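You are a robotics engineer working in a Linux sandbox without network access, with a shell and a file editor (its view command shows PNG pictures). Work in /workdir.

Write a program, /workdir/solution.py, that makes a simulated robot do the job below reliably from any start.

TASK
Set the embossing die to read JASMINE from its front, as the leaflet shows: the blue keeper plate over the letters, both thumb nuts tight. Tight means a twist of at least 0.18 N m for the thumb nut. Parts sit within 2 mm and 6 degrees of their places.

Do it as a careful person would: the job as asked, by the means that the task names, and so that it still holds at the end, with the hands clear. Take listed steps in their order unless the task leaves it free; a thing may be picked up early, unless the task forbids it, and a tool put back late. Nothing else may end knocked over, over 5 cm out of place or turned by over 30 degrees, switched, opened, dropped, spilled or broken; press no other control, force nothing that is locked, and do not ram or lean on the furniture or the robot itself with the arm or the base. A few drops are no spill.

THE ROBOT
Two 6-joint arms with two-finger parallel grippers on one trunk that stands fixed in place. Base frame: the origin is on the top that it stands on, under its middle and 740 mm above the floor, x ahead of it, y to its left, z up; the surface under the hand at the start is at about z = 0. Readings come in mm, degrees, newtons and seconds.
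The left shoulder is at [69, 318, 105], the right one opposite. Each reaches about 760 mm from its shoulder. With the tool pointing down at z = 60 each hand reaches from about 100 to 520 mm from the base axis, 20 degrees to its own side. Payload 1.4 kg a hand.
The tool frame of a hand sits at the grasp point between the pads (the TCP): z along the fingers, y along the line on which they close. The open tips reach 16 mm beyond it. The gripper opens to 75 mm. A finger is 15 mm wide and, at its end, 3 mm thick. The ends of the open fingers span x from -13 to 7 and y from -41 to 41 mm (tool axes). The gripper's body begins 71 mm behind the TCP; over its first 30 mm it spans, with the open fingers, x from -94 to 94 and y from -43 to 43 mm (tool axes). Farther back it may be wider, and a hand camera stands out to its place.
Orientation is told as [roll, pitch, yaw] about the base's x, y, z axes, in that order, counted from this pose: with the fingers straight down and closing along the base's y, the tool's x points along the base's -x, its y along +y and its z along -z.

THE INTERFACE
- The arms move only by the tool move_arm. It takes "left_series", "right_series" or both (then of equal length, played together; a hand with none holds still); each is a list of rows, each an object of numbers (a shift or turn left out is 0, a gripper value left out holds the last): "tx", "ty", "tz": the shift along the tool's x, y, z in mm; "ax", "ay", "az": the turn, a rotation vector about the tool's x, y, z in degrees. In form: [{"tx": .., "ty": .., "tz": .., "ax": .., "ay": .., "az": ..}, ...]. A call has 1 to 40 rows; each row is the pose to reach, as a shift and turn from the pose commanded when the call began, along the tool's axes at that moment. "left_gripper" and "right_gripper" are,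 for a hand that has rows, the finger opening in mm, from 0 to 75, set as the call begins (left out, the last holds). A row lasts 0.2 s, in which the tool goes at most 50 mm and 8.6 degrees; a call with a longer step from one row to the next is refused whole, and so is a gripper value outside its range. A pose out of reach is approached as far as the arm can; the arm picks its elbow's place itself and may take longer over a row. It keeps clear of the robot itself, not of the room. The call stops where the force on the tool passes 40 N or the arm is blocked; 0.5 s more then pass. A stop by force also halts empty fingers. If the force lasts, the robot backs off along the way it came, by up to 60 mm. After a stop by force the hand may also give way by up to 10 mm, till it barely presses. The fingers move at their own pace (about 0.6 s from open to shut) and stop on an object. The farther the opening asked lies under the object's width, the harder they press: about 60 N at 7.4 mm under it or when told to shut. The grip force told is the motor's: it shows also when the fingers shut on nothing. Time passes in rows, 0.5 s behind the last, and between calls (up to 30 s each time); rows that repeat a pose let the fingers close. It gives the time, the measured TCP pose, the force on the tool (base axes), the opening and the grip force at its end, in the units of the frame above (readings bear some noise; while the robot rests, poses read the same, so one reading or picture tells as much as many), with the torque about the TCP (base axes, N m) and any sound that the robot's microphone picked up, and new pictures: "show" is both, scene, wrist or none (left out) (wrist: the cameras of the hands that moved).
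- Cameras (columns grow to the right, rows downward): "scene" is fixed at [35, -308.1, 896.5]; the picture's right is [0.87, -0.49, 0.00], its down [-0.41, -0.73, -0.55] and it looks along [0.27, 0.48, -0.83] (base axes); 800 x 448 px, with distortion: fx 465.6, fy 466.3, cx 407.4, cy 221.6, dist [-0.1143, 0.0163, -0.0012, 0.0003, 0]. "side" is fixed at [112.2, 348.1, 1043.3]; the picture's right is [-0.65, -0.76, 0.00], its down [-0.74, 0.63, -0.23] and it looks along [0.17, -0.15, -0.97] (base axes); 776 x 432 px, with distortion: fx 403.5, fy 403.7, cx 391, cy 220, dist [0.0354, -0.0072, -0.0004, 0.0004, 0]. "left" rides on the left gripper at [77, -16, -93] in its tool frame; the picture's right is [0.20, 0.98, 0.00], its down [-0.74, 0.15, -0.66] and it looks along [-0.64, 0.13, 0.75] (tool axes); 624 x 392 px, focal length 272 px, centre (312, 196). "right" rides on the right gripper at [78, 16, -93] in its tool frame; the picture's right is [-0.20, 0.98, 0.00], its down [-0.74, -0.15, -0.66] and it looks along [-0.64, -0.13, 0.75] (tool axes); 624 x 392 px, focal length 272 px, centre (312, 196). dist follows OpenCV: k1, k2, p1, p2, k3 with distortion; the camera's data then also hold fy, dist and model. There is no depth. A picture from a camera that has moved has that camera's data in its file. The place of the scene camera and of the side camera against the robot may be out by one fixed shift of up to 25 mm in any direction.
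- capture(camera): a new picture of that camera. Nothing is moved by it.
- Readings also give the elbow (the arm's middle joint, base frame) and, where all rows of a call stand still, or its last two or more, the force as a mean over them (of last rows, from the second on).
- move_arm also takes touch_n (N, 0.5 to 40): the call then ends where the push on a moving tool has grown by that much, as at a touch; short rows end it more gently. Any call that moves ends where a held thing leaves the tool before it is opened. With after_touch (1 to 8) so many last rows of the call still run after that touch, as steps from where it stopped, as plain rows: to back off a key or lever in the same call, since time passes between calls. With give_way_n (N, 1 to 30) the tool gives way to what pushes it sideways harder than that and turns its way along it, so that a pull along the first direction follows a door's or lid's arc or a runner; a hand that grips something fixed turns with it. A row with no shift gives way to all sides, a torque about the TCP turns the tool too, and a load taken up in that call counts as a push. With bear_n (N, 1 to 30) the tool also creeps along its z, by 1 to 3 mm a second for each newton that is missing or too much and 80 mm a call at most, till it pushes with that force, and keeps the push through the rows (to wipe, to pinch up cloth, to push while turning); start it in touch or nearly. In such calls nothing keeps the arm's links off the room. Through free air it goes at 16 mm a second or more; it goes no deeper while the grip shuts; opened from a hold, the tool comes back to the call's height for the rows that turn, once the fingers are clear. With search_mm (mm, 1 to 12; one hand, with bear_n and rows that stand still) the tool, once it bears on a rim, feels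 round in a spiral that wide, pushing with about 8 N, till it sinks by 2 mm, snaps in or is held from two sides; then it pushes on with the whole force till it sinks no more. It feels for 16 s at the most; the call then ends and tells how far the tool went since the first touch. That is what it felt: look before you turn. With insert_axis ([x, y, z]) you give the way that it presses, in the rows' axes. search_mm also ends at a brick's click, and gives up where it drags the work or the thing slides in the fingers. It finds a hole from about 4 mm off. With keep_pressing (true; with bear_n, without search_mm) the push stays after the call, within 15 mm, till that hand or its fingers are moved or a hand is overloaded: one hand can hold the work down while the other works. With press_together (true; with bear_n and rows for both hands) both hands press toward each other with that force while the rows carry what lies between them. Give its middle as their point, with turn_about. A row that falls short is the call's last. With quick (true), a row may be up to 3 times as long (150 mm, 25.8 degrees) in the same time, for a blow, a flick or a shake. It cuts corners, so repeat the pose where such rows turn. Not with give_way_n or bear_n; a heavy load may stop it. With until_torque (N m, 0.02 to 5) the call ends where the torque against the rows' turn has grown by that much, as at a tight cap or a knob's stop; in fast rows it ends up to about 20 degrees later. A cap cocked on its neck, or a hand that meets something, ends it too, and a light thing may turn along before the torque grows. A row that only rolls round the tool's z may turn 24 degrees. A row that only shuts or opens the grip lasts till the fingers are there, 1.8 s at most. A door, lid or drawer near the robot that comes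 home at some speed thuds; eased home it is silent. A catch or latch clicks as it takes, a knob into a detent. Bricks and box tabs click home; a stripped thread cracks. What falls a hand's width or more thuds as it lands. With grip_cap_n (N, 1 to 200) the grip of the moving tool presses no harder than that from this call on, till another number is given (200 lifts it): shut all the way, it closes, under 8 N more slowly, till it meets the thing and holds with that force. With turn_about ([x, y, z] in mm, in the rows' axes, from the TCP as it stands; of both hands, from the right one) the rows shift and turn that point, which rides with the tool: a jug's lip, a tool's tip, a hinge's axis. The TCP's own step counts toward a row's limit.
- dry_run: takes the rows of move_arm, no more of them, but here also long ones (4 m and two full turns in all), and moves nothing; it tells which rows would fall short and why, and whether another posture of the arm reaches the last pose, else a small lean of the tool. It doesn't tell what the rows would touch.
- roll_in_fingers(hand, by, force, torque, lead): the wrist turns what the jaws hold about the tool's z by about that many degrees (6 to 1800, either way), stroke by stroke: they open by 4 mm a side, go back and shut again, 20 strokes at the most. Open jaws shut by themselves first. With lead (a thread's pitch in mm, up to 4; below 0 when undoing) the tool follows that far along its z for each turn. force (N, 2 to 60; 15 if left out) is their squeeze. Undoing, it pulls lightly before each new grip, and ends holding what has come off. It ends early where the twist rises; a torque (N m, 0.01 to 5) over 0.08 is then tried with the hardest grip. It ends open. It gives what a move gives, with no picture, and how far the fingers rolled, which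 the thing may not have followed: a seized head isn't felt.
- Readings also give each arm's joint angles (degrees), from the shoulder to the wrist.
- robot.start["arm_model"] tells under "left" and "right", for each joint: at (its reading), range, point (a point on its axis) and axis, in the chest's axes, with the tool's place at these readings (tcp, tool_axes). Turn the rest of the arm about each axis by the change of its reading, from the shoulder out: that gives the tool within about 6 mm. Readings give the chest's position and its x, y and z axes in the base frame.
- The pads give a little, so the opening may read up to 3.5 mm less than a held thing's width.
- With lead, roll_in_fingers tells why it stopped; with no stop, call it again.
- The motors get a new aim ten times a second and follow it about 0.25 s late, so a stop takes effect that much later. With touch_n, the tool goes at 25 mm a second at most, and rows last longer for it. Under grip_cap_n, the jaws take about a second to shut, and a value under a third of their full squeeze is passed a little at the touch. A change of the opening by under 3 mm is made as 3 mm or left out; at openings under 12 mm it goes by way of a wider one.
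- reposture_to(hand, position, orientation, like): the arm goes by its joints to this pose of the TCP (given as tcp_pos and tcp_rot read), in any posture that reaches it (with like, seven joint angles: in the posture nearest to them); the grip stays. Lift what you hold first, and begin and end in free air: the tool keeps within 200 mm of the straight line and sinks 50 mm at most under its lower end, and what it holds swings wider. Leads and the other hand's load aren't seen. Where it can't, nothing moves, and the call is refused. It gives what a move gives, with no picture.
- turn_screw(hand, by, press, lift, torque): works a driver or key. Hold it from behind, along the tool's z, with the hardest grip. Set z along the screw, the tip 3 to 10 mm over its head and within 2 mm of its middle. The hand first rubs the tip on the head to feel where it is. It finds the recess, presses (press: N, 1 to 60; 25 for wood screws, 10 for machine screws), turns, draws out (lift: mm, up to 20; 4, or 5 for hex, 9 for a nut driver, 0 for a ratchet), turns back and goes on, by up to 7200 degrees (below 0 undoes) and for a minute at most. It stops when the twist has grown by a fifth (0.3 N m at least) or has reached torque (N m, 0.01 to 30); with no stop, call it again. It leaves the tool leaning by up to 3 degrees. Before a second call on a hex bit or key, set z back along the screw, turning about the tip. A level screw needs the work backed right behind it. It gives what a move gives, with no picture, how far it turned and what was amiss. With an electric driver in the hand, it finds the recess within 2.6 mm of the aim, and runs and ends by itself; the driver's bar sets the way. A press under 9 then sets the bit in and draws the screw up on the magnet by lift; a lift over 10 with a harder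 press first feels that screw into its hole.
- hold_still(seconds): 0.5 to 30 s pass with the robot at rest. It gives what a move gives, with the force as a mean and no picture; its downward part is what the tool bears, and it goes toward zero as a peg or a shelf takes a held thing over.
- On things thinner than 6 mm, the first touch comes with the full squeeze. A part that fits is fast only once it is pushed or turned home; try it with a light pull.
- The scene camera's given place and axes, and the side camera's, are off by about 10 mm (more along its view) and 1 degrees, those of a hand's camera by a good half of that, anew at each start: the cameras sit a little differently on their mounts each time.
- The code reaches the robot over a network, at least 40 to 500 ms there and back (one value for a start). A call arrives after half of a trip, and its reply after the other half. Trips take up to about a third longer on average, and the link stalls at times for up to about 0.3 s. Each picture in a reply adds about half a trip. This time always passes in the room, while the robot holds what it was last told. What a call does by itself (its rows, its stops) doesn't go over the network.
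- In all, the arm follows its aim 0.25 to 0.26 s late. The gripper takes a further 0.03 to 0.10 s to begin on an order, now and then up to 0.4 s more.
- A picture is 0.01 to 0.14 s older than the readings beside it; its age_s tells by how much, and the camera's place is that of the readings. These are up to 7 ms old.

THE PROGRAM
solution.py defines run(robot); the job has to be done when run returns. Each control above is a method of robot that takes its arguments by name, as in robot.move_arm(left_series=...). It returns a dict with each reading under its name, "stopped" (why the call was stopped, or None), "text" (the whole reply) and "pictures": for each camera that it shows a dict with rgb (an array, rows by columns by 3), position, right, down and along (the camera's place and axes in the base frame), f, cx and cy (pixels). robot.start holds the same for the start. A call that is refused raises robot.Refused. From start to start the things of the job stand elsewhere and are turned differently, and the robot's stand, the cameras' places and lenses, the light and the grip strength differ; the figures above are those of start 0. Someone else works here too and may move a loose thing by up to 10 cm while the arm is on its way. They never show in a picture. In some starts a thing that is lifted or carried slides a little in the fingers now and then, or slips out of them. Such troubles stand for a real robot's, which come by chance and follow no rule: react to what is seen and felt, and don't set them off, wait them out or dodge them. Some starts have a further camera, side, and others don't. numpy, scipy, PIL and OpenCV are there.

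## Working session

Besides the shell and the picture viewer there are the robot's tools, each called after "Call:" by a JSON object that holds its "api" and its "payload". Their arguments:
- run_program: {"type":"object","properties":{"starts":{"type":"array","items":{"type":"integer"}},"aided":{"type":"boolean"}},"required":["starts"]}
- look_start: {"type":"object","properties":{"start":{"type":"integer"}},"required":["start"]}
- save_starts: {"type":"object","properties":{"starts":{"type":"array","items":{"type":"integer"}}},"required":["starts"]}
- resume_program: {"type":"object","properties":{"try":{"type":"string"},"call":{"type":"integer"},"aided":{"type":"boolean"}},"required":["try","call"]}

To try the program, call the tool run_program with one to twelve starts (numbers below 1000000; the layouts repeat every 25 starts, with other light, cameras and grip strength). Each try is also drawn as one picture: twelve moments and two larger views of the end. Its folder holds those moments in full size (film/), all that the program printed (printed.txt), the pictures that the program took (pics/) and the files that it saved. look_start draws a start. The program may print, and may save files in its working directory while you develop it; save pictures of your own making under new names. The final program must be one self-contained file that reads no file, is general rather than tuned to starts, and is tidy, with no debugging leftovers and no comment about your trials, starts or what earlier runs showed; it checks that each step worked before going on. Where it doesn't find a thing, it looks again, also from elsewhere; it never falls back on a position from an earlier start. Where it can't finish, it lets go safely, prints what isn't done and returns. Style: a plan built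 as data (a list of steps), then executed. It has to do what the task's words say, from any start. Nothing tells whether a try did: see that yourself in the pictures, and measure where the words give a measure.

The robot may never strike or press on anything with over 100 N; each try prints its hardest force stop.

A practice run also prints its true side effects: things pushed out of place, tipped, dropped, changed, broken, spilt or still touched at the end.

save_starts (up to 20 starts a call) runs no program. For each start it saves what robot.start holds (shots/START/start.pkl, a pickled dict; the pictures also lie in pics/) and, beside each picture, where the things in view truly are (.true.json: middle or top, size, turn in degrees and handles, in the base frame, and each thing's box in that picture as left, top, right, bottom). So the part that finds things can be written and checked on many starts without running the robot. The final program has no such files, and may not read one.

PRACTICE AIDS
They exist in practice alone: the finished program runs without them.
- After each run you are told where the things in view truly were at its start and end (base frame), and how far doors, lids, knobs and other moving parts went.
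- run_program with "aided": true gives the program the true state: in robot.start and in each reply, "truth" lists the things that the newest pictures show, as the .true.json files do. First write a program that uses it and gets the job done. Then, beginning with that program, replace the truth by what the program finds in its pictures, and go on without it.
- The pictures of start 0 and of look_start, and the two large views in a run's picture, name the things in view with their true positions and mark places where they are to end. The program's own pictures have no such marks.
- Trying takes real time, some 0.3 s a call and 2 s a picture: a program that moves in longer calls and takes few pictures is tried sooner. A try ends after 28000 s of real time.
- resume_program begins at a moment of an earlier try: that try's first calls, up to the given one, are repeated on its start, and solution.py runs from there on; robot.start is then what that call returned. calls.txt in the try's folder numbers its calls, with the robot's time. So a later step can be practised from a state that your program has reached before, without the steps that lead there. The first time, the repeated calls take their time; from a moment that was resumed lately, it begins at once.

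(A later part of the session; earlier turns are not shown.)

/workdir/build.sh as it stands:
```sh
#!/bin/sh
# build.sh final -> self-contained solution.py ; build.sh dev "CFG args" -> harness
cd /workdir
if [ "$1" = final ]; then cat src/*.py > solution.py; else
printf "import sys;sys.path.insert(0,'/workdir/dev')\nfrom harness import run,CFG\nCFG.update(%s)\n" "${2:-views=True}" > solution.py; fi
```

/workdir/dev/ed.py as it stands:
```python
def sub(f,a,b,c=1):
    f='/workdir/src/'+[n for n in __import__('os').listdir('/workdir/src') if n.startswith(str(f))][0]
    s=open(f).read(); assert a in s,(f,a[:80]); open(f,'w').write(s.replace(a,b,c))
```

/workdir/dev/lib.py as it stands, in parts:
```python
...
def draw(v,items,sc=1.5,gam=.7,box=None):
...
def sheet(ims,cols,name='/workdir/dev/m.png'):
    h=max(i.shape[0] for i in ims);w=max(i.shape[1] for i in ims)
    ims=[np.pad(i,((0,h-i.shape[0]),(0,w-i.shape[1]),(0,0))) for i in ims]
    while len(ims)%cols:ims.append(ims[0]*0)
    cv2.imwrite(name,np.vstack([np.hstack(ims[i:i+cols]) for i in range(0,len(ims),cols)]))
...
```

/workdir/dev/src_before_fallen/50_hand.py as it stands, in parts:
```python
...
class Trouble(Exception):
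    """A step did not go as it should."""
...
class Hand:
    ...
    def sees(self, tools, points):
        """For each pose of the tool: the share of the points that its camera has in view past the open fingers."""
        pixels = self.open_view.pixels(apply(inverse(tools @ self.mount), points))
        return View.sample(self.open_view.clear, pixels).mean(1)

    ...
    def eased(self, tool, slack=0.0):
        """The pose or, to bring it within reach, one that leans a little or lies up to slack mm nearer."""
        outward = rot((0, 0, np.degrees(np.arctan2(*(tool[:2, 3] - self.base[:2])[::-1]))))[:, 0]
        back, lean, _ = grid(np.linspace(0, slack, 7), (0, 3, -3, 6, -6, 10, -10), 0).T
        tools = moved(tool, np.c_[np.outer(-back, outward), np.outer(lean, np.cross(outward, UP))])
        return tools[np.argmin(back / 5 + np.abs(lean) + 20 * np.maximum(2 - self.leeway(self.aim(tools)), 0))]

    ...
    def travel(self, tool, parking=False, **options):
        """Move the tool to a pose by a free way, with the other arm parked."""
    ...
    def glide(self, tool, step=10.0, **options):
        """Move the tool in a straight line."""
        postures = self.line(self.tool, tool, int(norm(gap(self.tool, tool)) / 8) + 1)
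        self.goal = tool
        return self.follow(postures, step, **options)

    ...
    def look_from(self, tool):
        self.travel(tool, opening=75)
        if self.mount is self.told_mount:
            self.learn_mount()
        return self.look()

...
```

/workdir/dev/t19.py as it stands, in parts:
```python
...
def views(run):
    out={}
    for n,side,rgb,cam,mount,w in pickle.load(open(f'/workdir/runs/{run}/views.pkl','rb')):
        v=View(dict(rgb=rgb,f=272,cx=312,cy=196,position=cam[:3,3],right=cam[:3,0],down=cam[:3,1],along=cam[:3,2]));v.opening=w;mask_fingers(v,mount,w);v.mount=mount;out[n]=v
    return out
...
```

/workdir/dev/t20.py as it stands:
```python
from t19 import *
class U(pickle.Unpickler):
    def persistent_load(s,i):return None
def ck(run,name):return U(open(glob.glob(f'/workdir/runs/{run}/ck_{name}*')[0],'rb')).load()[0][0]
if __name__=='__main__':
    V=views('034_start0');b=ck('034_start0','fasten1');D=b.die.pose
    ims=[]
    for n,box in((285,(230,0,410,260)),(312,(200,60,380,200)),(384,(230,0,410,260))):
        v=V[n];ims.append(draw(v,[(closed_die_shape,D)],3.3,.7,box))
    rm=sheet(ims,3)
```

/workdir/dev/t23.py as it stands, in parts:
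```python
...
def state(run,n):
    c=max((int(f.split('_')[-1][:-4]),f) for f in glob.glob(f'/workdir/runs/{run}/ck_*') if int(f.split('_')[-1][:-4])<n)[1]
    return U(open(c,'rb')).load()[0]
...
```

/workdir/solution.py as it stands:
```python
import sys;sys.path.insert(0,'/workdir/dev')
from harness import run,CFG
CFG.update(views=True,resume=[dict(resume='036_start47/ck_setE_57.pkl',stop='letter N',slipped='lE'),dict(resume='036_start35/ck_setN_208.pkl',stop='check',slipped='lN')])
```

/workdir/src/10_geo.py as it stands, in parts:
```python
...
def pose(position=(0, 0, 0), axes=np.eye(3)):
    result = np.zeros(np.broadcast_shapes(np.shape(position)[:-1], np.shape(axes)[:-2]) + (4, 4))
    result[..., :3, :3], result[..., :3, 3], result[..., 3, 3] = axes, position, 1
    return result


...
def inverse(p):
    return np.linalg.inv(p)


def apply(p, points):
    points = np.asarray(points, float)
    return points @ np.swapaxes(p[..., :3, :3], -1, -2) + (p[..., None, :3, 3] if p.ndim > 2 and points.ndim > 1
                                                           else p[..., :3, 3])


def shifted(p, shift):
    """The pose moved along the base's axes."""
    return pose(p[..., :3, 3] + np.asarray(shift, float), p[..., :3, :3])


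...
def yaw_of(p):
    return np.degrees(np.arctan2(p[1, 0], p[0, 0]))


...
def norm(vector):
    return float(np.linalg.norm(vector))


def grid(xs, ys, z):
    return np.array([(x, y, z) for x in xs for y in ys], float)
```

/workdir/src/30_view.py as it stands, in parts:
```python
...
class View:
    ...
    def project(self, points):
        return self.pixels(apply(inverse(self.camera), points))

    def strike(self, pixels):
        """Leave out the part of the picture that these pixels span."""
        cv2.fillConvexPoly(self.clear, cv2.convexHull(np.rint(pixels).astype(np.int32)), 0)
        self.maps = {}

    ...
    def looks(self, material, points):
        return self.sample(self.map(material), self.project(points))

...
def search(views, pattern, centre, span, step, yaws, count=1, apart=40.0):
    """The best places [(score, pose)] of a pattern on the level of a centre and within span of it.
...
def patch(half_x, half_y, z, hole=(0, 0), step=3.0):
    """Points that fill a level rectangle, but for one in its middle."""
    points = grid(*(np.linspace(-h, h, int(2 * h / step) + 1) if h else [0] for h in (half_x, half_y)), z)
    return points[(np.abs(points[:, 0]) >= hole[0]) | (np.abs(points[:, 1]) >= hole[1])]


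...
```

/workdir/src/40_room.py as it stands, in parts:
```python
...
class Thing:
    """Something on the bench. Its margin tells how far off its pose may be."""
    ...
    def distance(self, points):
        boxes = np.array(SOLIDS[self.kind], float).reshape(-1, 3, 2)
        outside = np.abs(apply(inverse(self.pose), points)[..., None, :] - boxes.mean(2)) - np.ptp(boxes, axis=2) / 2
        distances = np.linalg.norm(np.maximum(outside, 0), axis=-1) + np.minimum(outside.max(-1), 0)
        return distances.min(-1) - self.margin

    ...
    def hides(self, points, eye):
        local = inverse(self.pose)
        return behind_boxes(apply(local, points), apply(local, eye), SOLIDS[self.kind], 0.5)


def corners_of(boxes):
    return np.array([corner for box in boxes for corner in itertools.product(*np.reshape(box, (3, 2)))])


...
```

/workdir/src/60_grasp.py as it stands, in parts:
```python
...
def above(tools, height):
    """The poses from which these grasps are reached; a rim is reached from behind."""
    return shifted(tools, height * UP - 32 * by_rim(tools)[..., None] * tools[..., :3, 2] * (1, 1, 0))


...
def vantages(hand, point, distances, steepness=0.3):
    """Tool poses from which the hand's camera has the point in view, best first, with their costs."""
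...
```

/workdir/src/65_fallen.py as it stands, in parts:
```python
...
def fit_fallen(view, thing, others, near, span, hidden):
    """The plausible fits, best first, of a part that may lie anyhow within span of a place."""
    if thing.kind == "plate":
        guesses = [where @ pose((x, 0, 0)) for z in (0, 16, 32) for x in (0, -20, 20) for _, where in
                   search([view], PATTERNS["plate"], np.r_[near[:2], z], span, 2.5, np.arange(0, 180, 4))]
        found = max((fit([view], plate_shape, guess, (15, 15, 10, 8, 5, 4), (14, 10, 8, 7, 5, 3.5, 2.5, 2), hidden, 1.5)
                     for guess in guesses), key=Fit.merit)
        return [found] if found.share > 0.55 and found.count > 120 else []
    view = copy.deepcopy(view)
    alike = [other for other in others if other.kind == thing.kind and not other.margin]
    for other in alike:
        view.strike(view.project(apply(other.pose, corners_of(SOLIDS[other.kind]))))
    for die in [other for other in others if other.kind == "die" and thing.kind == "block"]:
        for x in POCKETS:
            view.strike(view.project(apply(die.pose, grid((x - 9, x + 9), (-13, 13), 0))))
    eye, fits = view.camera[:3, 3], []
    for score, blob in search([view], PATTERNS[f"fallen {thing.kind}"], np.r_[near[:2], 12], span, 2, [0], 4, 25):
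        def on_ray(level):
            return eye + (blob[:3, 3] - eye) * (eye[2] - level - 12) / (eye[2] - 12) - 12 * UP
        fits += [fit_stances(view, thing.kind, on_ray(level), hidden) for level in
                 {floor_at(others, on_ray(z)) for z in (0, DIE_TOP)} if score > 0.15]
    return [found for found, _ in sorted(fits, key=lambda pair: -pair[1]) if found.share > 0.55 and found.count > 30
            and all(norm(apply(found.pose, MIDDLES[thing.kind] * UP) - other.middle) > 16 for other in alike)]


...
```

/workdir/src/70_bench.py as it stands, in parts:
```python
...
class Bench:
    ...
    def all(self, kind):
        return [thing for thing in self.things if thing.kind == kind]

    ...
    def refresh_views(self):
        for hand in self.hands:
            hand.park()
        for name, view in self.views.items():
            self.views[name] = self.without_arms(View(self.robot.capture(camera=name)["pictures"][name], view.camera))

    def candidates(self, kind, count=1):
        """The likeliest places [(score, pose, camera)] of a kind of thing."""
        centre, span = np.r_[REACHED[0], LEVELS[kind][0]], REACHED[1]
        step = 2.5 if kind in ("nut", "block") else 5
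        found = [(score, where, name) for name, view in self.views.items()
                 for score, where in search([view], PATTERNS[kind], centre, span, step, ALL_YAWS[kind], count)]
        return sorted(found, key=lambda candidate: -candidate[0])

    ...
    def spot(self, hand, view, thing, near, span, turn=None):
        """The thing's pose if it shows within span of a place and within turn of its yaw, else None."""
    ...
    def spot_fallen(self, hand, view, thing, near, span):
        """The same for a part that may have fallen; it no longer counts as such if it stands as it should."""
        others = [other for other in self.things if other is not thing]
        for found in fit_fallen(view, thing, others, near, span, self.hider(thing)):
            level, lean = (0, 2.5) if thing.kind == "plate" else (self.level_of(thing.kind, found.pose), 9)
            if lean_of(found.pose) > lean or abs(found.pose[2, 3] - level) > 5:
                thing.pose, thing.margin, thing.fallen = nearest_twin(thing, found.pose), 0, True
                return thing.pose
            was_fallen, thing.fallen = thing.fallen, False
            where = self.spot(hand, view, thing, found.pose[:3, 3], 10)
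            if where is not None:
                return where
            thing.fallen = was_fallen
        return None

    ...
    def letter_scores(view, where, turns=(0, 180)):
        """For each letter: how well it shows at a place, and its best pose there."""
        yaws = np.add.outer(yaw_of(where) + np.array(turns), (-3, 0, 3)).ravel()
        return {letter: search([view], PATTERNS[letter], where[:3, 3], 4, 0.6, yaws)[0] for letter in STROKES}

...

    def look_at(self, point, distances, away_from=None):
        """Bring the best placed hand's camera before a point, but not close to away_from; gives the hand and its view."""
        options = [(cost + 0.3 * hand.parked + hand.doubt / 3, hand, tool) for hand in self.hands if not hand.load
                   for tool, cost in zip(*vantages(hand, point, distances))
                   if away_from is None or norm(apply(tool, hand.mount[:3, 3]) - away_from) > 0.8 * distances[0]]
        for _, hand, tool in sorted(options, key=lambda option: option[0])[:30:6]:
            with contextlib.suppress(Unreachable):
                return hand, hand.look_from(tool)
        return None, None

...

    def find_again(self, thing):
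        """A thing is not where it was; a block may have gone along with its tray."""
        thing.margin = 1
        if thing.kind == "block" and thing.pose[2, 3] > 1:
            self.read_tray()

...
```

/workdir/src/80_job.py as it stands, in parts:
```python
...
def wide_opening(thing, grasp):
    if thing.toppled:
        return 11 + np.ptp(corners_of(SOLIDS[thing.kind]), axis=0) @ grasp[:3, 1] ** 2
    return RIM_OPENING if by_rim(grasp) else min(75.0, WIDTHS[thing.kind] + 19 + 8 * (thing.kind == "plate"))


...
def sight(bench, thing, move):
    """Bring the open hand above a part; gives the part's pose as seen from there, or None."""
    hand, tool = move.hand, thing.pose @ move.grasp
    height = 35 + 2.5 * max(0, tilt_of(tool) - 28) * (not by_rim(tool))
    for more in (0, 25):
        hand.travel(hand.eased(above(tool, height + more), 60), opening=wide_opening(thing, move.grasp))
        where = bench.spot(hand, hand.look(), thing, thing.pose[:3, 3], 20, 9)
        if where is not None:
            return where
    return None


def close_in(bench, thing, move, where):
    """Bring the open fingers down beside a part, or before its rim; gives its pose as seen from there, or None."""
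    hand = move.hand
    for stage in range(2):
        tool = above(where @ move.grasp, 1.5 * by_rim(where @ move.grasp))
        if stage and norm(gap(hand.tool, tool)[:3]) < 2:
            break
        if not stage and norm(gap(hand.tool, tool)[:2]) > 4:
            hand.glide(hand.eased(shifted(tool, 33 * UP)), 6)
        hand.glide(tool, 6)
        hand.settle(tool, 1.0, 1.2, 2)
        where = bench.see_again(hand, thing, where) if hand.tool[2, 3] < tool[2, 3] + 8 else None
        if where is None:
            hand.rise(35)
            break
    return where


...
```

View /workdir/dev/m.png

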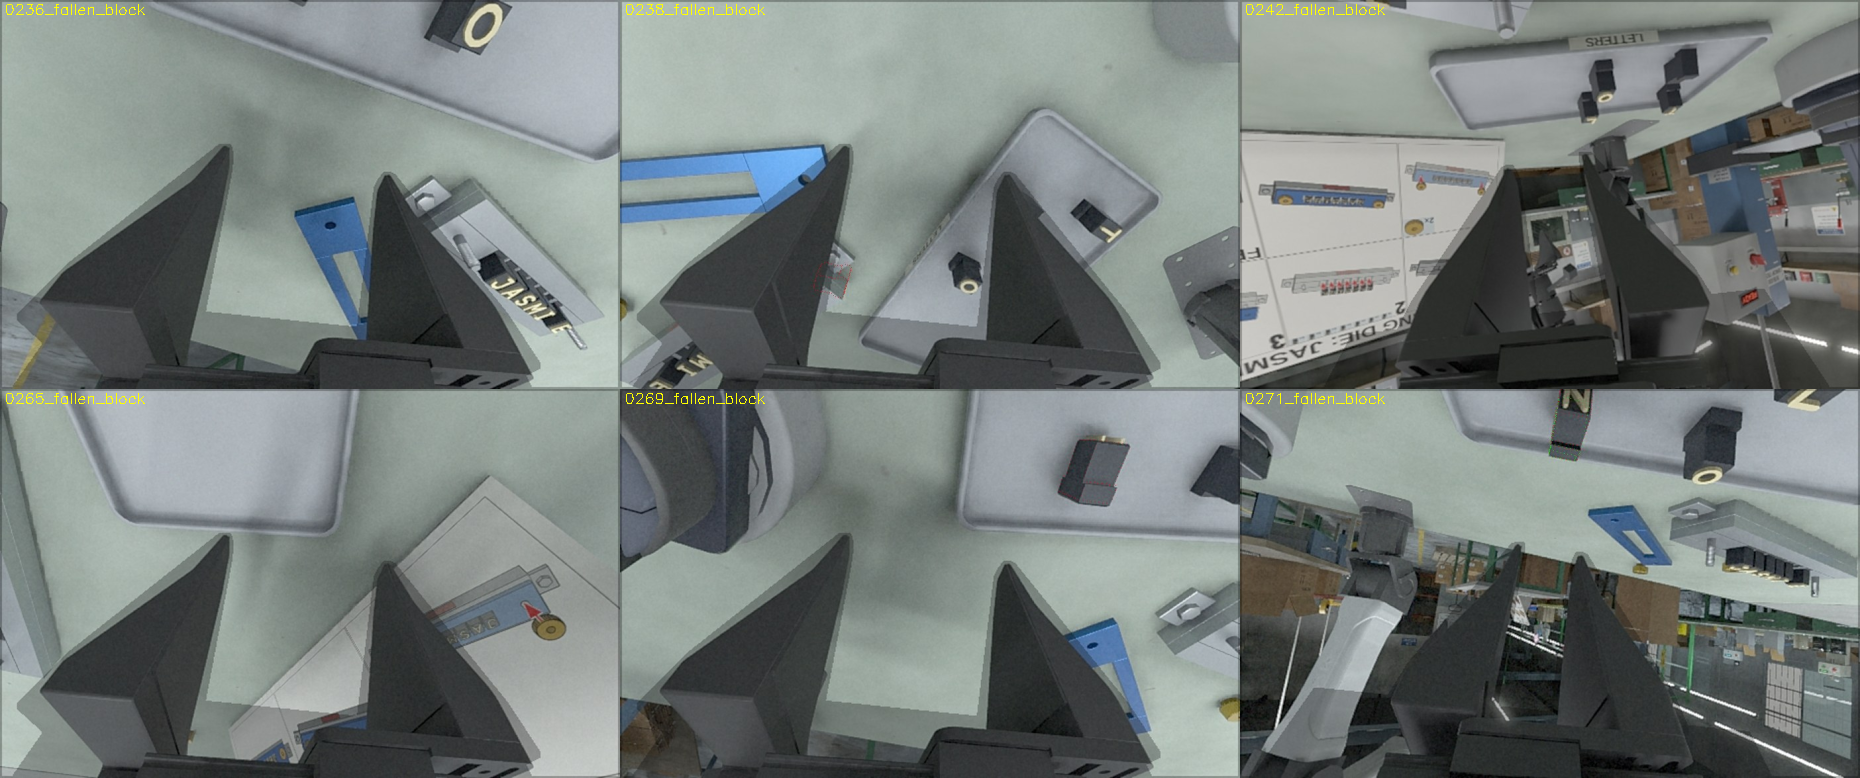

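```bash
cd /workdir/dev; cat > e6.py <<'E'
from ed import sub
s=open('/workdir/src/70_bench.py').read()
i=s.index('    def look_at(self, point');j=s.index('    def find_again(self')
s=s[:i]+'''    def look_at(self, point, distances, wanted=()):
        """Bring the best placed hand's camera before a point, with many of the wanted points in view;
        gives the hand and its view."""
        options = []
        for hand in self.hands:
            tools, costs = vantages(hand, point, distances, 0.6 if len(wanted) else 0.3)
            if len(tools) and not hand.load:
                costs = costs - (5 * hand.sees(tools, wanted) if len(wanted) else 0) + 0.3 * hand.parked + hand.doubt / 3
                options += zip(costs, itertools.repeat(hand), tools)
        for _, hand, tool in sorted(options, key=lambda option: option[0])[:30:6]:
            with contextlib.suppress(Unreachable):
                return hand, hand.look_from(tool)
        return None, None

    def leads(self, thing, places, unseen):
        """Where to look for a thing: where it was, round there, where the fixed cameras suggest, then ever farther."""
        last = thing.pose[:3, 3].copy()
        yield last
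        for turn in range(22):
            if turn == 2 * thing.fallen and thing.kind != "block":
                self.refresh_views()
                known = [other.pose[:2, 3] for other in self.all(thing.kind) if other is not thing and not other.margin]
                yield from [where[:3, 3] for _, where, _ in self.candidates(thing.kind, 3 + len(known))
                            if all(norm(place - where[:2, 3]) > 25 for place in known)][:4]
            nearest = np.argmin(np.linalg.norm(places - last, axis=1) + 1e4 * ~unseen)
            unseen[nearest] = False
            yield places[nearest]

    def seek(self, thing):
        distances = {"block": (150, 190, 240), "nut": (150, 200, 260, 320, 400)}.get(thing.kind, (250, 300, 350, 420))
        places = grid(range(-120, 820, 25), range(-480, 760, 25), 12)
        unseen = self.all("pole")[0].distance(places) > 0
        for turn, lead in enumerate(self.leads(thing, places, unseen)):
            near = unseen & (np.linalg.norm(places - lead, axis=1) < 95)
            hand, view = self.look_at(np.r_[lead[:2], 25], distances, places[near] if turn or thing.fallen else ())
            if hand is None:
                unseen &= ~near
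                continue
            if self.spot(hand, view, thing, lead, 150) is not None:
                return hand
            if thing.kind in STANCES and not thing.fallen and self.spot_fallen(hand, view, thing, lead, 150) is not None:
                return hand
            shown = np.min([view.looks("clear", places + step) for step in grid((-12, 12), (-12, 12), 0)], 0) > 0.5
            unseen &= ~shown | self.die.hides(places, view.camera[:3, 3]) | (np.abs(places - lead).max(1) > 140)
        raise Trouble(f"the {thing} is nowhere to be seen")

'''+s[j:]
open('/workdir/src/70_bench.py','w').write(s)
sub(70,'''        if thing.kind == "block" and thing.pose[2, 3] > 1:''','''        if thing.kind == "block" and thing.pose[2, 3] > 1 and not thing.fallen:''')
sub(65,'''    alike = [other for other in others if other.kind == thing.kind and not other.margin]
    for other in alike:
        view.strike(view.project(apply(other.pose, corners_of(SOLIDS[other.kind]))))
    for die in [other for other in others if other.kind == "die" and thing.kind == "block"]:
        for x in POCKETS:
            view.strike(view.project(apply(die.pose, grid((x - 9, x + 9), (-13, 13), 0))))
''','''    for other in others:
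        if other.kind == thing.kind:
            view.strike(view.project(apply(other.pose, corners_of(SOLIDS[other.kind]))))
        for x in POCKETS if (other.kind, thing.kind) == ("die", "block") else ():
            view.strike(view.project(apply(other.pose, grid((x - 9, x + 9), (-13, 13), 0))))
''')
sub(65,'''            and all(norm(apply(found.pose, MIDDLES[thing.kind] * UP) - other.middle) > 16 for other in alike)]''',
'''            and all(other.distance(apply(found.pose, MIDDLES[thing.kind] * UP)) > 2 for other in others)]''')
sub(70,'''        others = [other for other in self.things if other is not thing]
        for found in fit_fallen''','''        others = [other for other in self.things if other is not thing and not other.margin]
        for found in fit_fallen''')
sub(80,'''        hand.travel(hand.eased(above(tool, height + more), 60), opening=wide_opening(thing, move.grasp))
''','''        camera = above(tool, height + more) @ hand.mount
        _, down, along = apply(inverse(camera), thing.middle)
        camera = camera @ pose(axes=rot((max(0, np.degrees(np.arctan2(-down, along)) - 22), 0, 0)))
        hand.travel(hand.eased(camera @ inverse(hand.mount), 60), opening=75 if thing.toppled else opening)
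''')
sub(80,'''    hand, tool = move.hand, thing.pose @ move.grasp
    height =''','''    hand, tool, opening = move.hand, thing.pose @ move.grasp, wide_opening(thing, move.grasp)
    height =''')
sub(80,'''        if not stage and norm(gap(hand.tool, tool)[:2]) > 4:
            hand.glide(hand.eased(shifted(tool, 33 * UP)), 6)
''','''        if not stage and (thing.toppled or norm(gap(hand.tool, tool)[:2]) > 4):
            hand.glide(hand.eased(shifted(tool, 33 * UP)), 6, opening=wide_opening(thing, move.grasp))
''')
E
python3 e6.py; cat > t39.py <<'E'
from t23 import *
import lib
lib.Thing.fallen=False
run='036_start35';V=views(run);b,step=state(run,60);tray=b.all('tray')[0]
print(sorted(V)[:22]);ims=[]
for n in (45,47):
    v=V[n];C=search([v],PATTERNS['block'],tray.pose[:3,3]+4*UP,160,1.5,[yaw_of(tray.pose)],16,24)
    for sc,w in C:
        if sc>.25:
            S=b.letter_scores(v,w);L=sorted(S,key=lambda l:-S[l][0])[:2];print(n,round(sc,2),w[:2,3].round(),[(l,round(S[l][0],2)) for l in L])
    ims.append(draw(v,[],1.3))
sheet(ims,2)
E
rm -f m.png; python3 t39.py
```

```text
[9, 11, 12, 14, 16, 18, 20, 22, 24, 28, 30, 31, 33, 35, 37, 39, 41, 43, 45, 47, 49, 51]
45 0.95 [154.  48.] [('N', 0.82), ('M', 0.66)]
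45 0.9 [130. 102.] [('T', 0.98), ('L', 0.89)]
45 0.84 [176. 119.] [('M', 0.98), ('N', 0.7)]
45 0.75 [196.  68.] [('E', 0.98), ('L', 0.69)]
45 0.61 [ 68. 256.] [('J', 0.0), ('A', 0.0)]
45 0.54 [ 92. 251.] [('J', 0.0), ('A', 0.0)]
45 0.36 [100. 114.] [('J', 0.0), ('A', 0.0)]
45 0.27 [73. 50.] [('J', 0.0), ('A', 0.0)]
45 0.25 [ 91. 204.] [('J', 0.0), ('A', 0.0)]
47 0.96 [196.  72.] [('E', 0.94), ('L', 0.7)]
47 0.88 [242.  90.] [('O', 0.92), ('J', 0.7)]
47 0.88 [286. 110.] [('A', 0.96), ('T', 0.68)]
47 0.75 [162.  59.] [('L', 0.08), ('T', 0.08)]
47 0.69 [310. 178.] [('S', 0.81), ('E', 0.63)]
47 0.65 [268. 161.] [('I', 0.98), ('T', 0.77)]
47 0.56 [331. 128.] [('J', 0.99), ('I', 0.69)]
47 0.46 [217.  84.] [('E', 0.0), ('L', 0.0)]
```

View /workdir/dev/m.png

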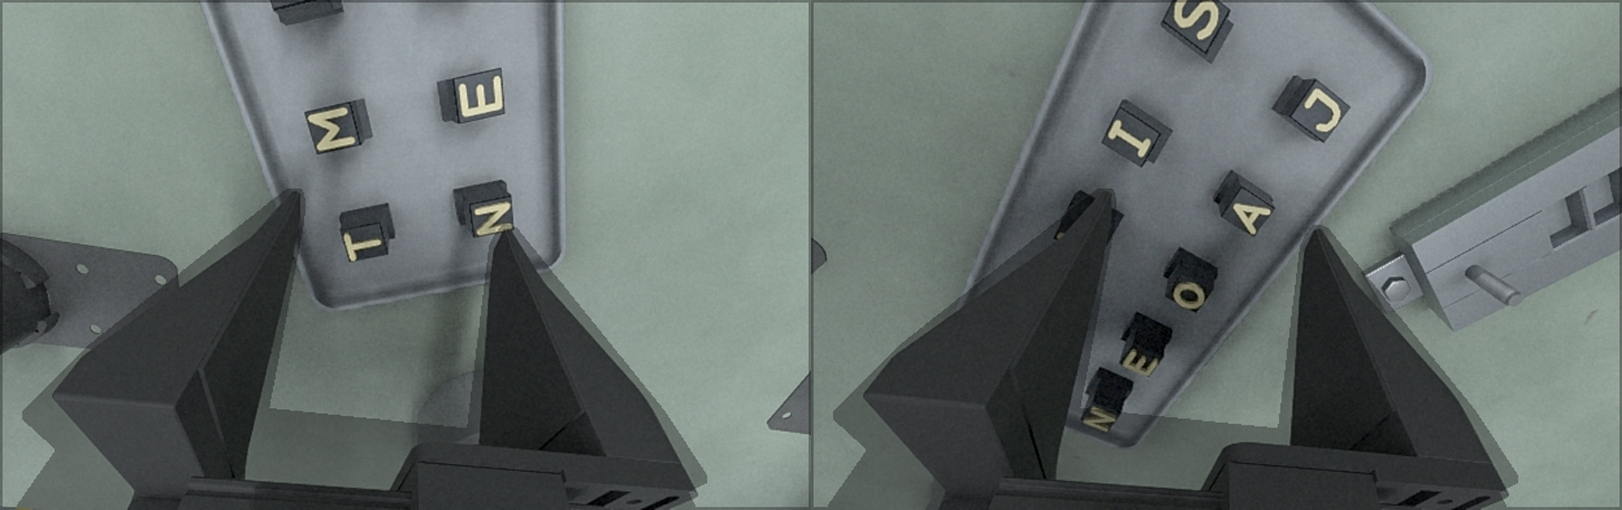

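```bash
cd /workdir/dev; cat > e7.py <<'E'
from ed import sub
sub(70,'''vantages(hand, point, distances, 0.6 if len(wanted) else 0.3)''','''vantages(hand, point, distances)''')
sub(70,'(5 * hand.sees(tools, wanted)','(4 * hand.sees(tools, wanted)')
sub(70,'''        for x in (-65, 65):
            hand, view = self.look_at(apply(tray.pose, (x, 0, 30)), (150, 190, 240))
            if hand is None:
                continue
''','''        unseen = patch(108, 36, 33, step=12)
        for x in (-65, 65, 0):
            wanted = apply(tray.pose, unseen[np.abs(unseen[:, 0] - x) < (70 if x else 110)])
            hand, view = self.look_at(wanted.mean(0), (150, 190), wanted) if len(wanted) > 3 else (None, None)
            if hand is None:
                continue
            points = apply(tray.pose, unseen)
            unseen = unseen[(view.looks("clear", points) < 0.5) | (np.linalg.norm(points - view.camera[:3, 3], axis=1) > 270)]
''')
sub(70,'wanted.mean(0), (150, 190), wanted)','wanted.mean(0), (150, 190, 240), wanted)')
E
python3 e7.py; cd ..; ./build.sh dev "views=True,resume=[dict(resume='036_start39/ck_setE_59.pkl',drops=['E','nut0','N','plate0','nut1','M','S','nut0','A','nut1','plate0'],seed=1),dict(resume='036_start35/ck_setJ_93.pkl',drops=['J','nut0','A','nut1','S','plate0','M','nut0','I','nut1','plate0'],seed=2)]"
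```

```text
(no output)
```

Call:
{"api": "resume_program", "payload": {"try": "036_start39", "call": 59, "aided": true}}

```text
start 39: the program ran to its end; ended at 1277 s after 519 calls; force stops 0; side effects: none; picture: runs/042_start39/film.png
truly, at the start (base frame, mm): letter j block middle [410.0, 460.0, 19.0], turned -85.0 degrees; letter a block middle [406.0, 508.0, 19.0], turned -85.0 degrees; letter s block middle [466.0, 465.0, 19.0], turned -85.0 degrees; letter m block middle [453.0, 608.0, 19.0], turned -85.0 degrees; letter i block middle [461.0, 513.0, 19.0], turned -85.0 degrees; letter n block middle [393.0, 651.0, 19.0], turned -85.0 degrees; letter e block middle [397.0, 604.0, 19.0], turned -85.0 degrees; keeper plate middle [451.0, -24.0, 18.0], turned -78.0 degrees; thumb nut middle [184.0, 47.0, 9.0], turned -89.0 degrees; thumb nut middle [351.0, -45.0, 9.0], turned -101.0 degrees; letter o block middle [401.0, 556.0, 19.0], turned -85.0 degrees; letter tray middle [429.0, 558.0, 7.0], turned -85.0 degrees; letter t block middle [449.0, 656.0, 19.0], turned -85.0 degrees; letter l block middle [457.0, 561.0, 19.0], turned -85.0 degrees; plate rest middle [451.0, -24.0, 7.0], turned -78.0 degrees
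truly, at the end (base frame, mm): letter j block middle [410.0, 460.0, 19.0], turned -85.0 degrees; letter a block middle [198.0, 358.0, 15.0], turned 153.0 degrees; letter s block middle [265.0, 411.0, 15.0], turned 152.0 degrees; letter m block middle [292.0, 474.0, 15.0], turned 150.0 degrees; letter i block middle [473.0, 511.0, 19.0], turned -79.0 degrees; letter n block middle [393.0, 651.0, 19.0], turned -85.0 degrees; letter e block middle [321.0, 533.0, 15.0], turned 151.0 degrees; keeper plate middle [392.0, 236.0, 4.0], turned -91.0 degrees; thumb nut middle [230.0, 113.0, 9.0], turned -16.0 degrees; thumb nut middle [232.0, 171.0, 9.0], turned 167.0 degrees; leaflet middle [671.0, 194.0, 133.0], turned -92.0 degrees; plate rest middle [451.0, -24.0, 7.0], turned -78.0 degrees; letter o block middle [403.0, 557.0, 19.0], turned -85.0 degrees; letter tray middle [429.0, 558.0, 7.0], turned -85.0 degrees; letter l block middle [457.0, 561.0, 19.0], turned -85.0 degrees; inner lid middle [270.0, -800.0, 8.0], turned -90.0 degrees
```

```bash
cd /workdir; grep -v "\] play\|again\|\] spot" runs/042_start39/out.txt | cut -c1-190 | awk 'BEGIN{n=0} /fallen\? .* \[\] /{n++; if(n<=2)print; next} {if(n>2)print "   ... " n " empty"; n=0; print}' | head -150
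```

```text
[59|0s] ===== drop E
[59|0s] move letter E left cost 2.6 tilt 8 final
[69|150s] dropped at [390.08 537.02 116.83]
[72|154s] fallen? letter E 150 [(90, [329.0, 533.0, 8.0], 0.73, 48)] ([324.0, 536.0, 8.0], -64.0, 90)
[72|154s] move letter E left cost 5.5 tilt 45 spot [328.9  530.63   0.75] -30 rim False
[74|164s] fallen? letter E 20 [(93, [329.0, 533.0, 8.0], 0.69, 71)] ([324.0, 536.0, 8.0], -64.0, 90)
[81|177s] fallen? letter E 150 [] ([324.0, 536.0, 8.0], -64.0, 90)
[83|180s] fallen? letter E 150 [(91, [331.0, 531.0, 8.0], 0.63, 47)] ([324.0, 536.0, 8.0], -64.0, 90)
[83|180s] move letter E left cost 5.7 tilt 46 spot [328.59 530.79   0.97] -30 rim False
[85|187s] fallen? letter E 20 [(95, [332.0, 530.0, 10.0], 0.69, 72)] ([324.0, 536.0, 8.0], -64.0, 90)
[92|200s] fallen? letter E 150 [] ([324.0, 536.0, 8.0], -64.0, 90)
[94|202s] fallen? letter E 150 [(90, [330.0, 533.0, 8.0], 0.68, 51)] ([324.0, 536.0, 8.0], -64.0, 90)
[94|202s] move letter E left cost 5.5 tilt 45 spot [328.85 530.63   0.77] -30 rim False
[96|210s] fallen? letter E 20 [] ([324.0, 536.0, 8.0], -64.0, 90)
[98|212s] fallen? letter E 20 [(90, [328.0, 537.0, 7.0], 0.71, 74)] ([324.0, 536.0, 8.0], -64.0, 90)
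[109|234s] set down letter E lean 5 [328.85 530.63   0.77]
[112|239s] fallen? letter E 150 [(3, [327.0, 528.0, 15.0], 0.62, 65)] ([321.0, 533.0, 15.0], 151.0, 0)
[112|239s] STANDS letter E ([321.0, 533.0, 15.0], 151.0, 0)
[112|239s] ===== drop nut0
[112|239s] move nut left cost 1.9 tilt 0 final
[128|271s] dropped at [345.5   55.36 100.08]
[131|275s] fallen? nut 150 [(90, [366.0, 36.0, 14.0], 0.62, 56)] [([184.0, 47.0, 9.0], -89.0, 0), ([358.0, 43.0, 15.0], -126.0, 90)]
[131|275s] move nut left cost 10.6 tilt 90 spot [336.     9.61  14.21] -150 rim True
[133|280s] fallen? nut 20 [] [([184.0, 47.0, 9.0], -89.0, 0), ([358.0, 43.0, 15.0], -126.0, 90)]
[135|282s] fallen? nut 20 [] [([184.0, 47.0, 9.0], -89.0, 0), ([358.0, 43.0, 15.0], -126.0, 90)]
[137|285s] fallen? nut 150 [(95, [365.0, 37.0, 13.0], 0.69, 63)] [([184.0, 47.0, 9.0], -89.0, 0), ([358.0, 43.0, 15.0], -126.0, 90)]
[137|285s] move nut right cost 11.3 tilt 95 spot [309.68  12.97  15.86] -120 rim False
[140|300s] fallen? nut 20 [(92, [361.0, 37.0, 13.0], 0.91, 71)] [([184.0, 47.0, 9.0], -89.0, 0), ([358.0, 43.0, 15.0], -126.0, 90)]
[150|323s] set down nut lean 95 [309.68  12.97  15.86]
[153|327s] fallen? nut 150 [(96, [300.0, 18.0, 13.0], 0.67, 61)] [([184.0, 47.0, 9.0], -89.0, 0), ([305.0, 23.0, 15.0], 54.0, 90)]
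[153|327s] move nut left cost 6.2 tilt 51 spot [297.95 -10.82   1.71] 60 rim False
[156|339s] fallen? nut 20 [(91, [311.0, 18.0, 13.0], 0.87, 68)] [([184.0, 47.0, 9.0], -89.0, 0), ([305.0, 23.0, 15.0], 54.0, 90)]
[166|362s] set down nut lean 11 [297.95 -10.82   1.71]
[169|366s] fallen? nut 150 [(1, [294.0, -9.0, 12.0], 0.83, 63)] [([184.0, 47.0, 9.0], -89.0, 0), ([289.0, -3.0, 9.0], -24.0, 0)]
[169|366s] STANDS nut [([184.0, 47.0, 9.0], -89.0, 0), ([289.0, -3.0, 9.0], -24.0, 0)]
[169|366s] ===== drop N
[169|366s] move letter N left cost 2.9 tilt 16 final
[180|391s] tray [('J', 414, 457, -87, 0), ('A', 410, 505, -84, 0), ('S', 471, 461, -81, 0), ('M', 458, 605, -87, 0), ('I', 467, 510, -87, 0), ('N', 396, 649, -87, 0), ('E', 327, 529, 150, 0)
[180|391s] move letter N left cost 2.9 tilt 16 final
[190|409s] tray [('J', 415, 456, -84, 0), ('A', 410, 504, -84, 0), ('S', 472, 461, -81, 0), ('M', 458, 605, -87, 0), ('I', 467, 510, -87, 0), ('N', 396, 649, -87, 0), ('E', 327, 529, 150, 0)
[190|409s] move letter N left cost 2.9 tilt 16 final
[200|426s] tray [('J', 415, 457, -87, 0), ('A', 410, 503, -84, 0), ('S', 471, 461, -81, 0), ('M', 458, 605, -87, 0), ('I', 467, 510, -87, 0), ('N', 396, 649, -87, 0), ('E', 327, 529, 150, 0)
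[200|426s] move letter N left cost 2.9 tilt 16 final
[210|441s] tray [('J', 418, 457, -87, 0), ('A', 414, 505, -84, 0), ('S', 474, 460, -87, 0), ('M', 463, 610, -87, 0), ('I', 471, 510, -87, 0), ('N', 400, 656, -87, 0), ('E', 327, 529, 150, 0)
[214|447s] dropped at [429.24 564.54 131.94]
[214|447s] STANDS letter N ([393.0, 651.0, 19.0], -85.0, 0)
[214|447s] ===== drop plate0
[214|447s] move plate left cost 2.7 tilt 24 final
[225|468s] dropped at [443.81  -5.28 120.33]
[228|472s] fallen? plate 150 [(4, [449.0, -18.0, 12.0], 0.63, 278)] ([437.0, -2.0, 18.0], -79.0, 0)
[228|472s] move plate right cost 3.8 tilt 0 spot [210. -70.   0.] 150 rim False
[231|486s] fallen? plate 20 [(6, [433.0, -9.0, 14.0], 0.67, 217)] ([437.0, -2.0, 18.0], -79.0, 0)
[232|490s] move plate left cost 4.4 tilt 24 spot [420. 230.   0.] 90 rim False
[235|502s] fallen? plate 20 [(1, [441.0, -6.0, 20.0], 0.78, 286)] ([437.0, -2.0, 18.0], -79.0, 0)
[248|529s] set down plate lean 0 [420. 230.   0.]
[251|534s] fallen? plate 150 [(2, [417.0, 229.0, 8.0], 0.96, 368)] ([411.0, 234.0, 4.0], -90.0, 0)
[251|534s] STANDS plate ([411.0, 234.0, 4.0], -90.0, 0)
[251|534s] ===== drop nut1
[251|534s] move nut left cost 1.7 tilt 0 final
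[262|561s] dropped at [208.96  77.17 106.56]
[265|565s] fallen? nut 150 [(179, [263.0, 97.0, 5.0], 0.75, 79)] [([258.0, 102.0, 9.0], -26.0, 180), ([289.0, -3.0, 9.0], -24.0, 0)]
[265|565s] move nut left cost 13.4 tilt 134 spot [229.41 104.41  15.53] -60 rim False
[267|573s] fallen? nut 20 [(177, [265.0, 98.0, 5.0], 0.78, 83)] [([258.0, 102.0, 9.0], -26.0, 180), ([289.0, -3.0, 9.0], -24.0, 0)]
[275|589s] fallen? nut 150 [(178, [263.0, 98.0, 6.0], 0.67, 69)] [([258.0, 102.0, 9.0], -26.0, 180), ([289.0, -3.0, 9.0], -24.0, 0)]
[275|589s] move nut left cost 13.6 tilt 135 spot [228.84  75.72  16.04] -60 rim False
[277|597s] fallen? nut 20 [(178, [265.0, 96.0, 5.0], 0.72, 77)] [([258.0, 102.0, 9.0], -26.0, 180), ([289.0, -3.0, 9.0], -24.0, 0)]
[286|617s] fallen? nut 150 [(180, [263.0, 98.0, 6.0], 0.68, 70)] [([258.0, 102.0, 9.0], -26.0, 180), ([289.0, -3.0, 9.0], -24.0, 0)]
[286|617s] move nut left cost 13.5 tilt 135 spot [229.35  74.57  16.  ] -60 rim False
[288|624s] fallen? nut 20 [(177, [266.0, 98.0, 5.0], 0.79, 84)] [([258.0, 102.0, 9.0], -26.0, 180), ([289.0, -3.0, 9.0], -24.0, 0)]
[298|648s] set down nut lean 95 [229.35  74.57  16.  ]
[301|652s] fallen? nut 150 [] [([229.0, 88.0, 15.0], 118.0, 90), ([289.0, -3.0, 9.0], -24.0, 0)]
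[303|656s] fallen? nut 150 [(89, [237.0, 83.0, 14.0], 0.62, 56)] [([229.0, 88.0, 15.0], 118.0, 90), ([289.0, -3.0, 9.0], -24.0, 0)]
[303|656s] move nut left cost 6.8 tilt 63 spot [236.25  80.08   3.2 ] -120 rim False
[305|666s] fallen? nut 20 [(86, [237.0, 85.0, 14.0], 0.59, 54)] [([229.0, 88.0, 15.0], 118.0, 90), ([289.0, -3.0, 9.0], -24.0, 0)]
[314|684s] set down nut lean 18 [236.25  80.08   3.2 ]
[317|690s] fallen? nut 150 [(1, [233.0, 83.0, 12.0], 0.79, 60)] [([227.0, 88.0, 9.0], 14.0, 0), ([289.0, -3.0, 9.0], -24.0, 0)]
[317|690s] STANDS nut [([227.0, 88.0, 9.0], 14.0, 0), ([289.0, -3.0, 9.0], -24.0, 0)]
[317|690s] ===== drop M
[317|690s] move letter M left cost 2.9 tilt 24 final
[330|715s] dropped at [424.78 507.51 141.75]
[333|720s] fallen? letter M 150 [(90, [434.0, 517.0, 12.0], 0.77, 59)] ([430.0, 520.0, 12.0], -77.0, 90)
[333|720s] move letter M left cost 11.8 tilt 90 spot [316.31 476.12   8.05] 90 rim True
[335|729s] fallen? letter M 20 [] ([430.0, 520.0, 12.0], -77.0, 90)
[337|732s] fallen? letter M 20 [(92, [437.0, 517.0, 12.0], 0.84, 46), (93, [434.0, 515.0, 15.0], 0.62, 32)] ([430.0, 520.0, 12.0], -77.0, 90)
[348|757s] set down letter M lean 90 [316.31 476.12   8.05]
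[351|762s] fallen? letter M 150 [] ([320.0, 467.0, 8.0], -26.0, 90)
[353|772s] fallen? letter M 150 [(90, [327.0, 463.0, 8.0], 0.74, 42)] ([320.0, 467.0, 8.0], -26.0, 90)
[353|772s] move letter M left cost 10.6 tilt 90 spot [311.21 460.03   8.31] 30 rim False
[355|781s] fallen? letter M 20 [(91, [327.0, 465.0, 10.0], 0.85, 76)] ([320.0, 467.0, 8.0], -26.0, 90)
[366|807s] set down letter M lean 90 [311.21 460.03   8.31]
[369|811s] fallen? letter M 150 [(92, [298.0, 468.0, 8.0], 0.84, 76)] ([293.0, 470.0, 8.0], 137.0, 90)
[369|811s] move letter M left cost 5.7 tilt 47 spot [298.38 470.94   1.14] -30 rim False
[371|824s] fallen? letter M 20 [(88, [300.0, 465.0, 7.0], 0.68, 69)] ([293.0, 470.0, 8.0], 137.0, 90)
[385|857s] set down letter M lean 7 [298.38 470.94   1.14]
[388|861s] fallen? letter M 150 [] ([292.0, 474.0, 15.0], 150.0, 0)
[390|863s] fallen? letter M 150 [(1, [297.0, 469.0, 15.0], 0.66, 59)] ([292.0, 474.0, 15.0], 150.0, 0)
[390|863s] STANDS letter M ([292.0, 474.0, 15.0], 150.0, 0)
[390|863s] ===== drop S
[390|863s] move letter S left cost 2.0 tilt 8 final
[405|893s] dropped at [411.58 374.09 113.95]
[408|896s] fallen? letter S 150 [(92, [474.0, 379.0, 8.0], 0.75, 69)] ([468.0, 383.0, 8.0], -10.0, 90)
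[408|896s] move letter S left cost 11.2 tilt 92 spot [494.97 380.8    8.7 ] -30 rim True
[410|906s] fallen? letter S 20 [(90, [473.0, 379.0, 7.0], 0.62, 56)] ([468.0, 383.0, 8.0], -10.0, 90)
[424|936s] set down letter S lean 92 [494.97 380.8    8.7 ]
[427|941s] fallen? letter S 150 [(89, [477.0, 379.0, 8.0], 0.67, 50)] ([472.0, 383.0, 8.0], -177.0, 90)
[427|941s] move letter S left cost 6.2 tilt 49 spot [267.92 411.2    1.51] -30 rim False
[429|950s] fallen? letter S 20 [(92, [477.0, 381.0, 7.0], 0.76, 78)] ([472.0, 383.0, 8.0], -177.0, 90)
[439|974s] set down letter S lean 9 [267.92 411.2    1.51]
[442|978s] fallen? letter S 150 [] ([263.0, 413.0, 15.0], 151.0, 0)
[444|981s] fallen? letter S 150 [(0, [268.0, 409.0, 15.0], 0.69, 72)] ([263.0, 413.0, 15.0], 151.0, 0)
[444|981s] STANDS letter S ([263.0, 413.0, 15.0], 151.0, 0)
[444|981s] ===== drop nut0
[444|981s] move nut left cost 1.7 tilt 0 final
[459|1014s] dropped at [306.36 167.77 109.21]
[462|1019s] fallen? nut 150 [(2, [318.0, 162.0, 36.0], 0.97, 65)] [([227.0, 88.0, 9.0], 14.0, 0), ([313.0, 169.0, 30.0], -26.0, 14)]
[462|1019s] move nut left cost 2.9 tilt 2 spot [240.36 169.68   0.34] -180 rim False
[464|1027s] fallen? nut 20 [(6, [317.0, 161.0, 35.0], 0.66, 51)] [([227.0, 88.0, 9.0], 14.0, 0), ([313.0, 169.0, 30.0], -26.0, 14)]
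[474|1050s] set down nut lean 2 [240.36 169.68   0.34]
[477|1053s] fallen? nut 150 [(1, [236.0, 167.0, 12.0], 0.78, 59)] [([227.0, 88.0, 9.0], 14.0, 0), ([232.0, 171.0, 9.0], 167.0, 0)]
[477|1053s] STANDS nut [([227.0, 88.0, 9.0], 14.0, 0), ([232.0, 171.0, 9.0], 167.0, 0)]
[477|1053s] ===== drop A
[477|1053s] move letter A left cost 1.8 tilt 8 final
[490|1083s] dropped at [363.44 379.32 134.16]
[493|1087s] fallen? letter A 150 [(94, [314.0, 411.0, 8.0], 0.65, 51)] ([310.0, 414.0, 8.0], 77.0, 90)
[493|1087s] move letter A left cost 11.1 tilt 94 spot [225.14 351.74   9.66] -30 rim False
[495|1095s] fallen? letter A 20 [(92, [315.0, 411.0, 8.0], 0.73, 65)] ([310.0, 414.0, 8.0], 77.0, 90)
[504|1113s] set down letter A lean 94 [225.14 351.74   9.66]
[507|1117s] fallen? letter A 150 [(93, [240.0, 348.0, 8.0], 0.85, 69)] ([234.0, 352.0, 8.0], -7.0, 90)
[507|1117s] move letter A left cost 10.8 tilt 93 spot [197.51 341.72   9.09] 30 rim False
[509|1125s] fallen? letter A 20 [(91, [240.0, 349.0, 9.0], 0.79, 70)] ([234.0, 352.0, 8.0], -7.0, 90)
[520|1149s] set down letter A lean 93 [197.51 341.72   9.09]
[523|1153s] fallen? letter A 150 [(93, [210.0, 350.0, 8.0], 0.85, 77)] ([205.0, 353.0, 8.0], 34.0, 90)
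[523|1153s] move letter A left cost 7.7 tilt 67 spot [205.21 352.9    4.21] 150 rim False
[525|1160s] fallen? letter A 20 [(93, [211.0, 350.0, 8.0], 0.7, 64)] ([205.0, 353.0, 8.0], 34.0, 90)
[541|1191s] set down letter A lean 22 [205.21 352.9    4.21]
[544|1197s] fallen? letter A 150 [] ([198.0, 358.0, 15.0], 153.0, 0)
[546|1208s] fallen? letter A 150 [] ([198.0, 358.0, 15.0], 153.0, 0)
[548|1219s] fallen? letter A 150 [(2, [204.0, 354.0, 15.0], 0.84, 62)] ([198.0, 358.0, 15.0], 153.0, 0)
[548|1219s] STANDS letter A ([198.0, 358.0, 15.0], 153.0, 0)
[548|1219s] ===== drop nut1
[548|1219s] move nut left cost 1.7 tilt 0 final
[560|1247s] dropped at [243.97 123.62 111.57]
[563|1251s] fallen? nut 150 [(3, [235.0, 108.0, 11.0], 0.86, 61)] [([230.0, 113.0, 9.0], -16.0, 0), ([232.0, 171.0, 9.0], 167.0, 0)]
[563|1251s] STANDS nut [([230.0, 113.0, 9.0], -16.0, 0), ([232.0, 171.0, 9.0], 167.0, 0)]
[563|1251s] ===== drop plate0
[563|1251s] move plate left cost 2.0 tilt 0 final
[575|1273s] dropped at [398.11 227.38 109.29]
[578|1277s] fallen? plate 150 [(1, [398.0, 232.0, 7.0], 0.87, 372)] ([392.0, 236.0, 4.0], -91.0, 0)
[578|1277s] STANDS plate ([392.0, 236.0, 4.0], -91.0, 0)
[578|1277s] real 1104.1620247364044 cpu 176.439047704
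```

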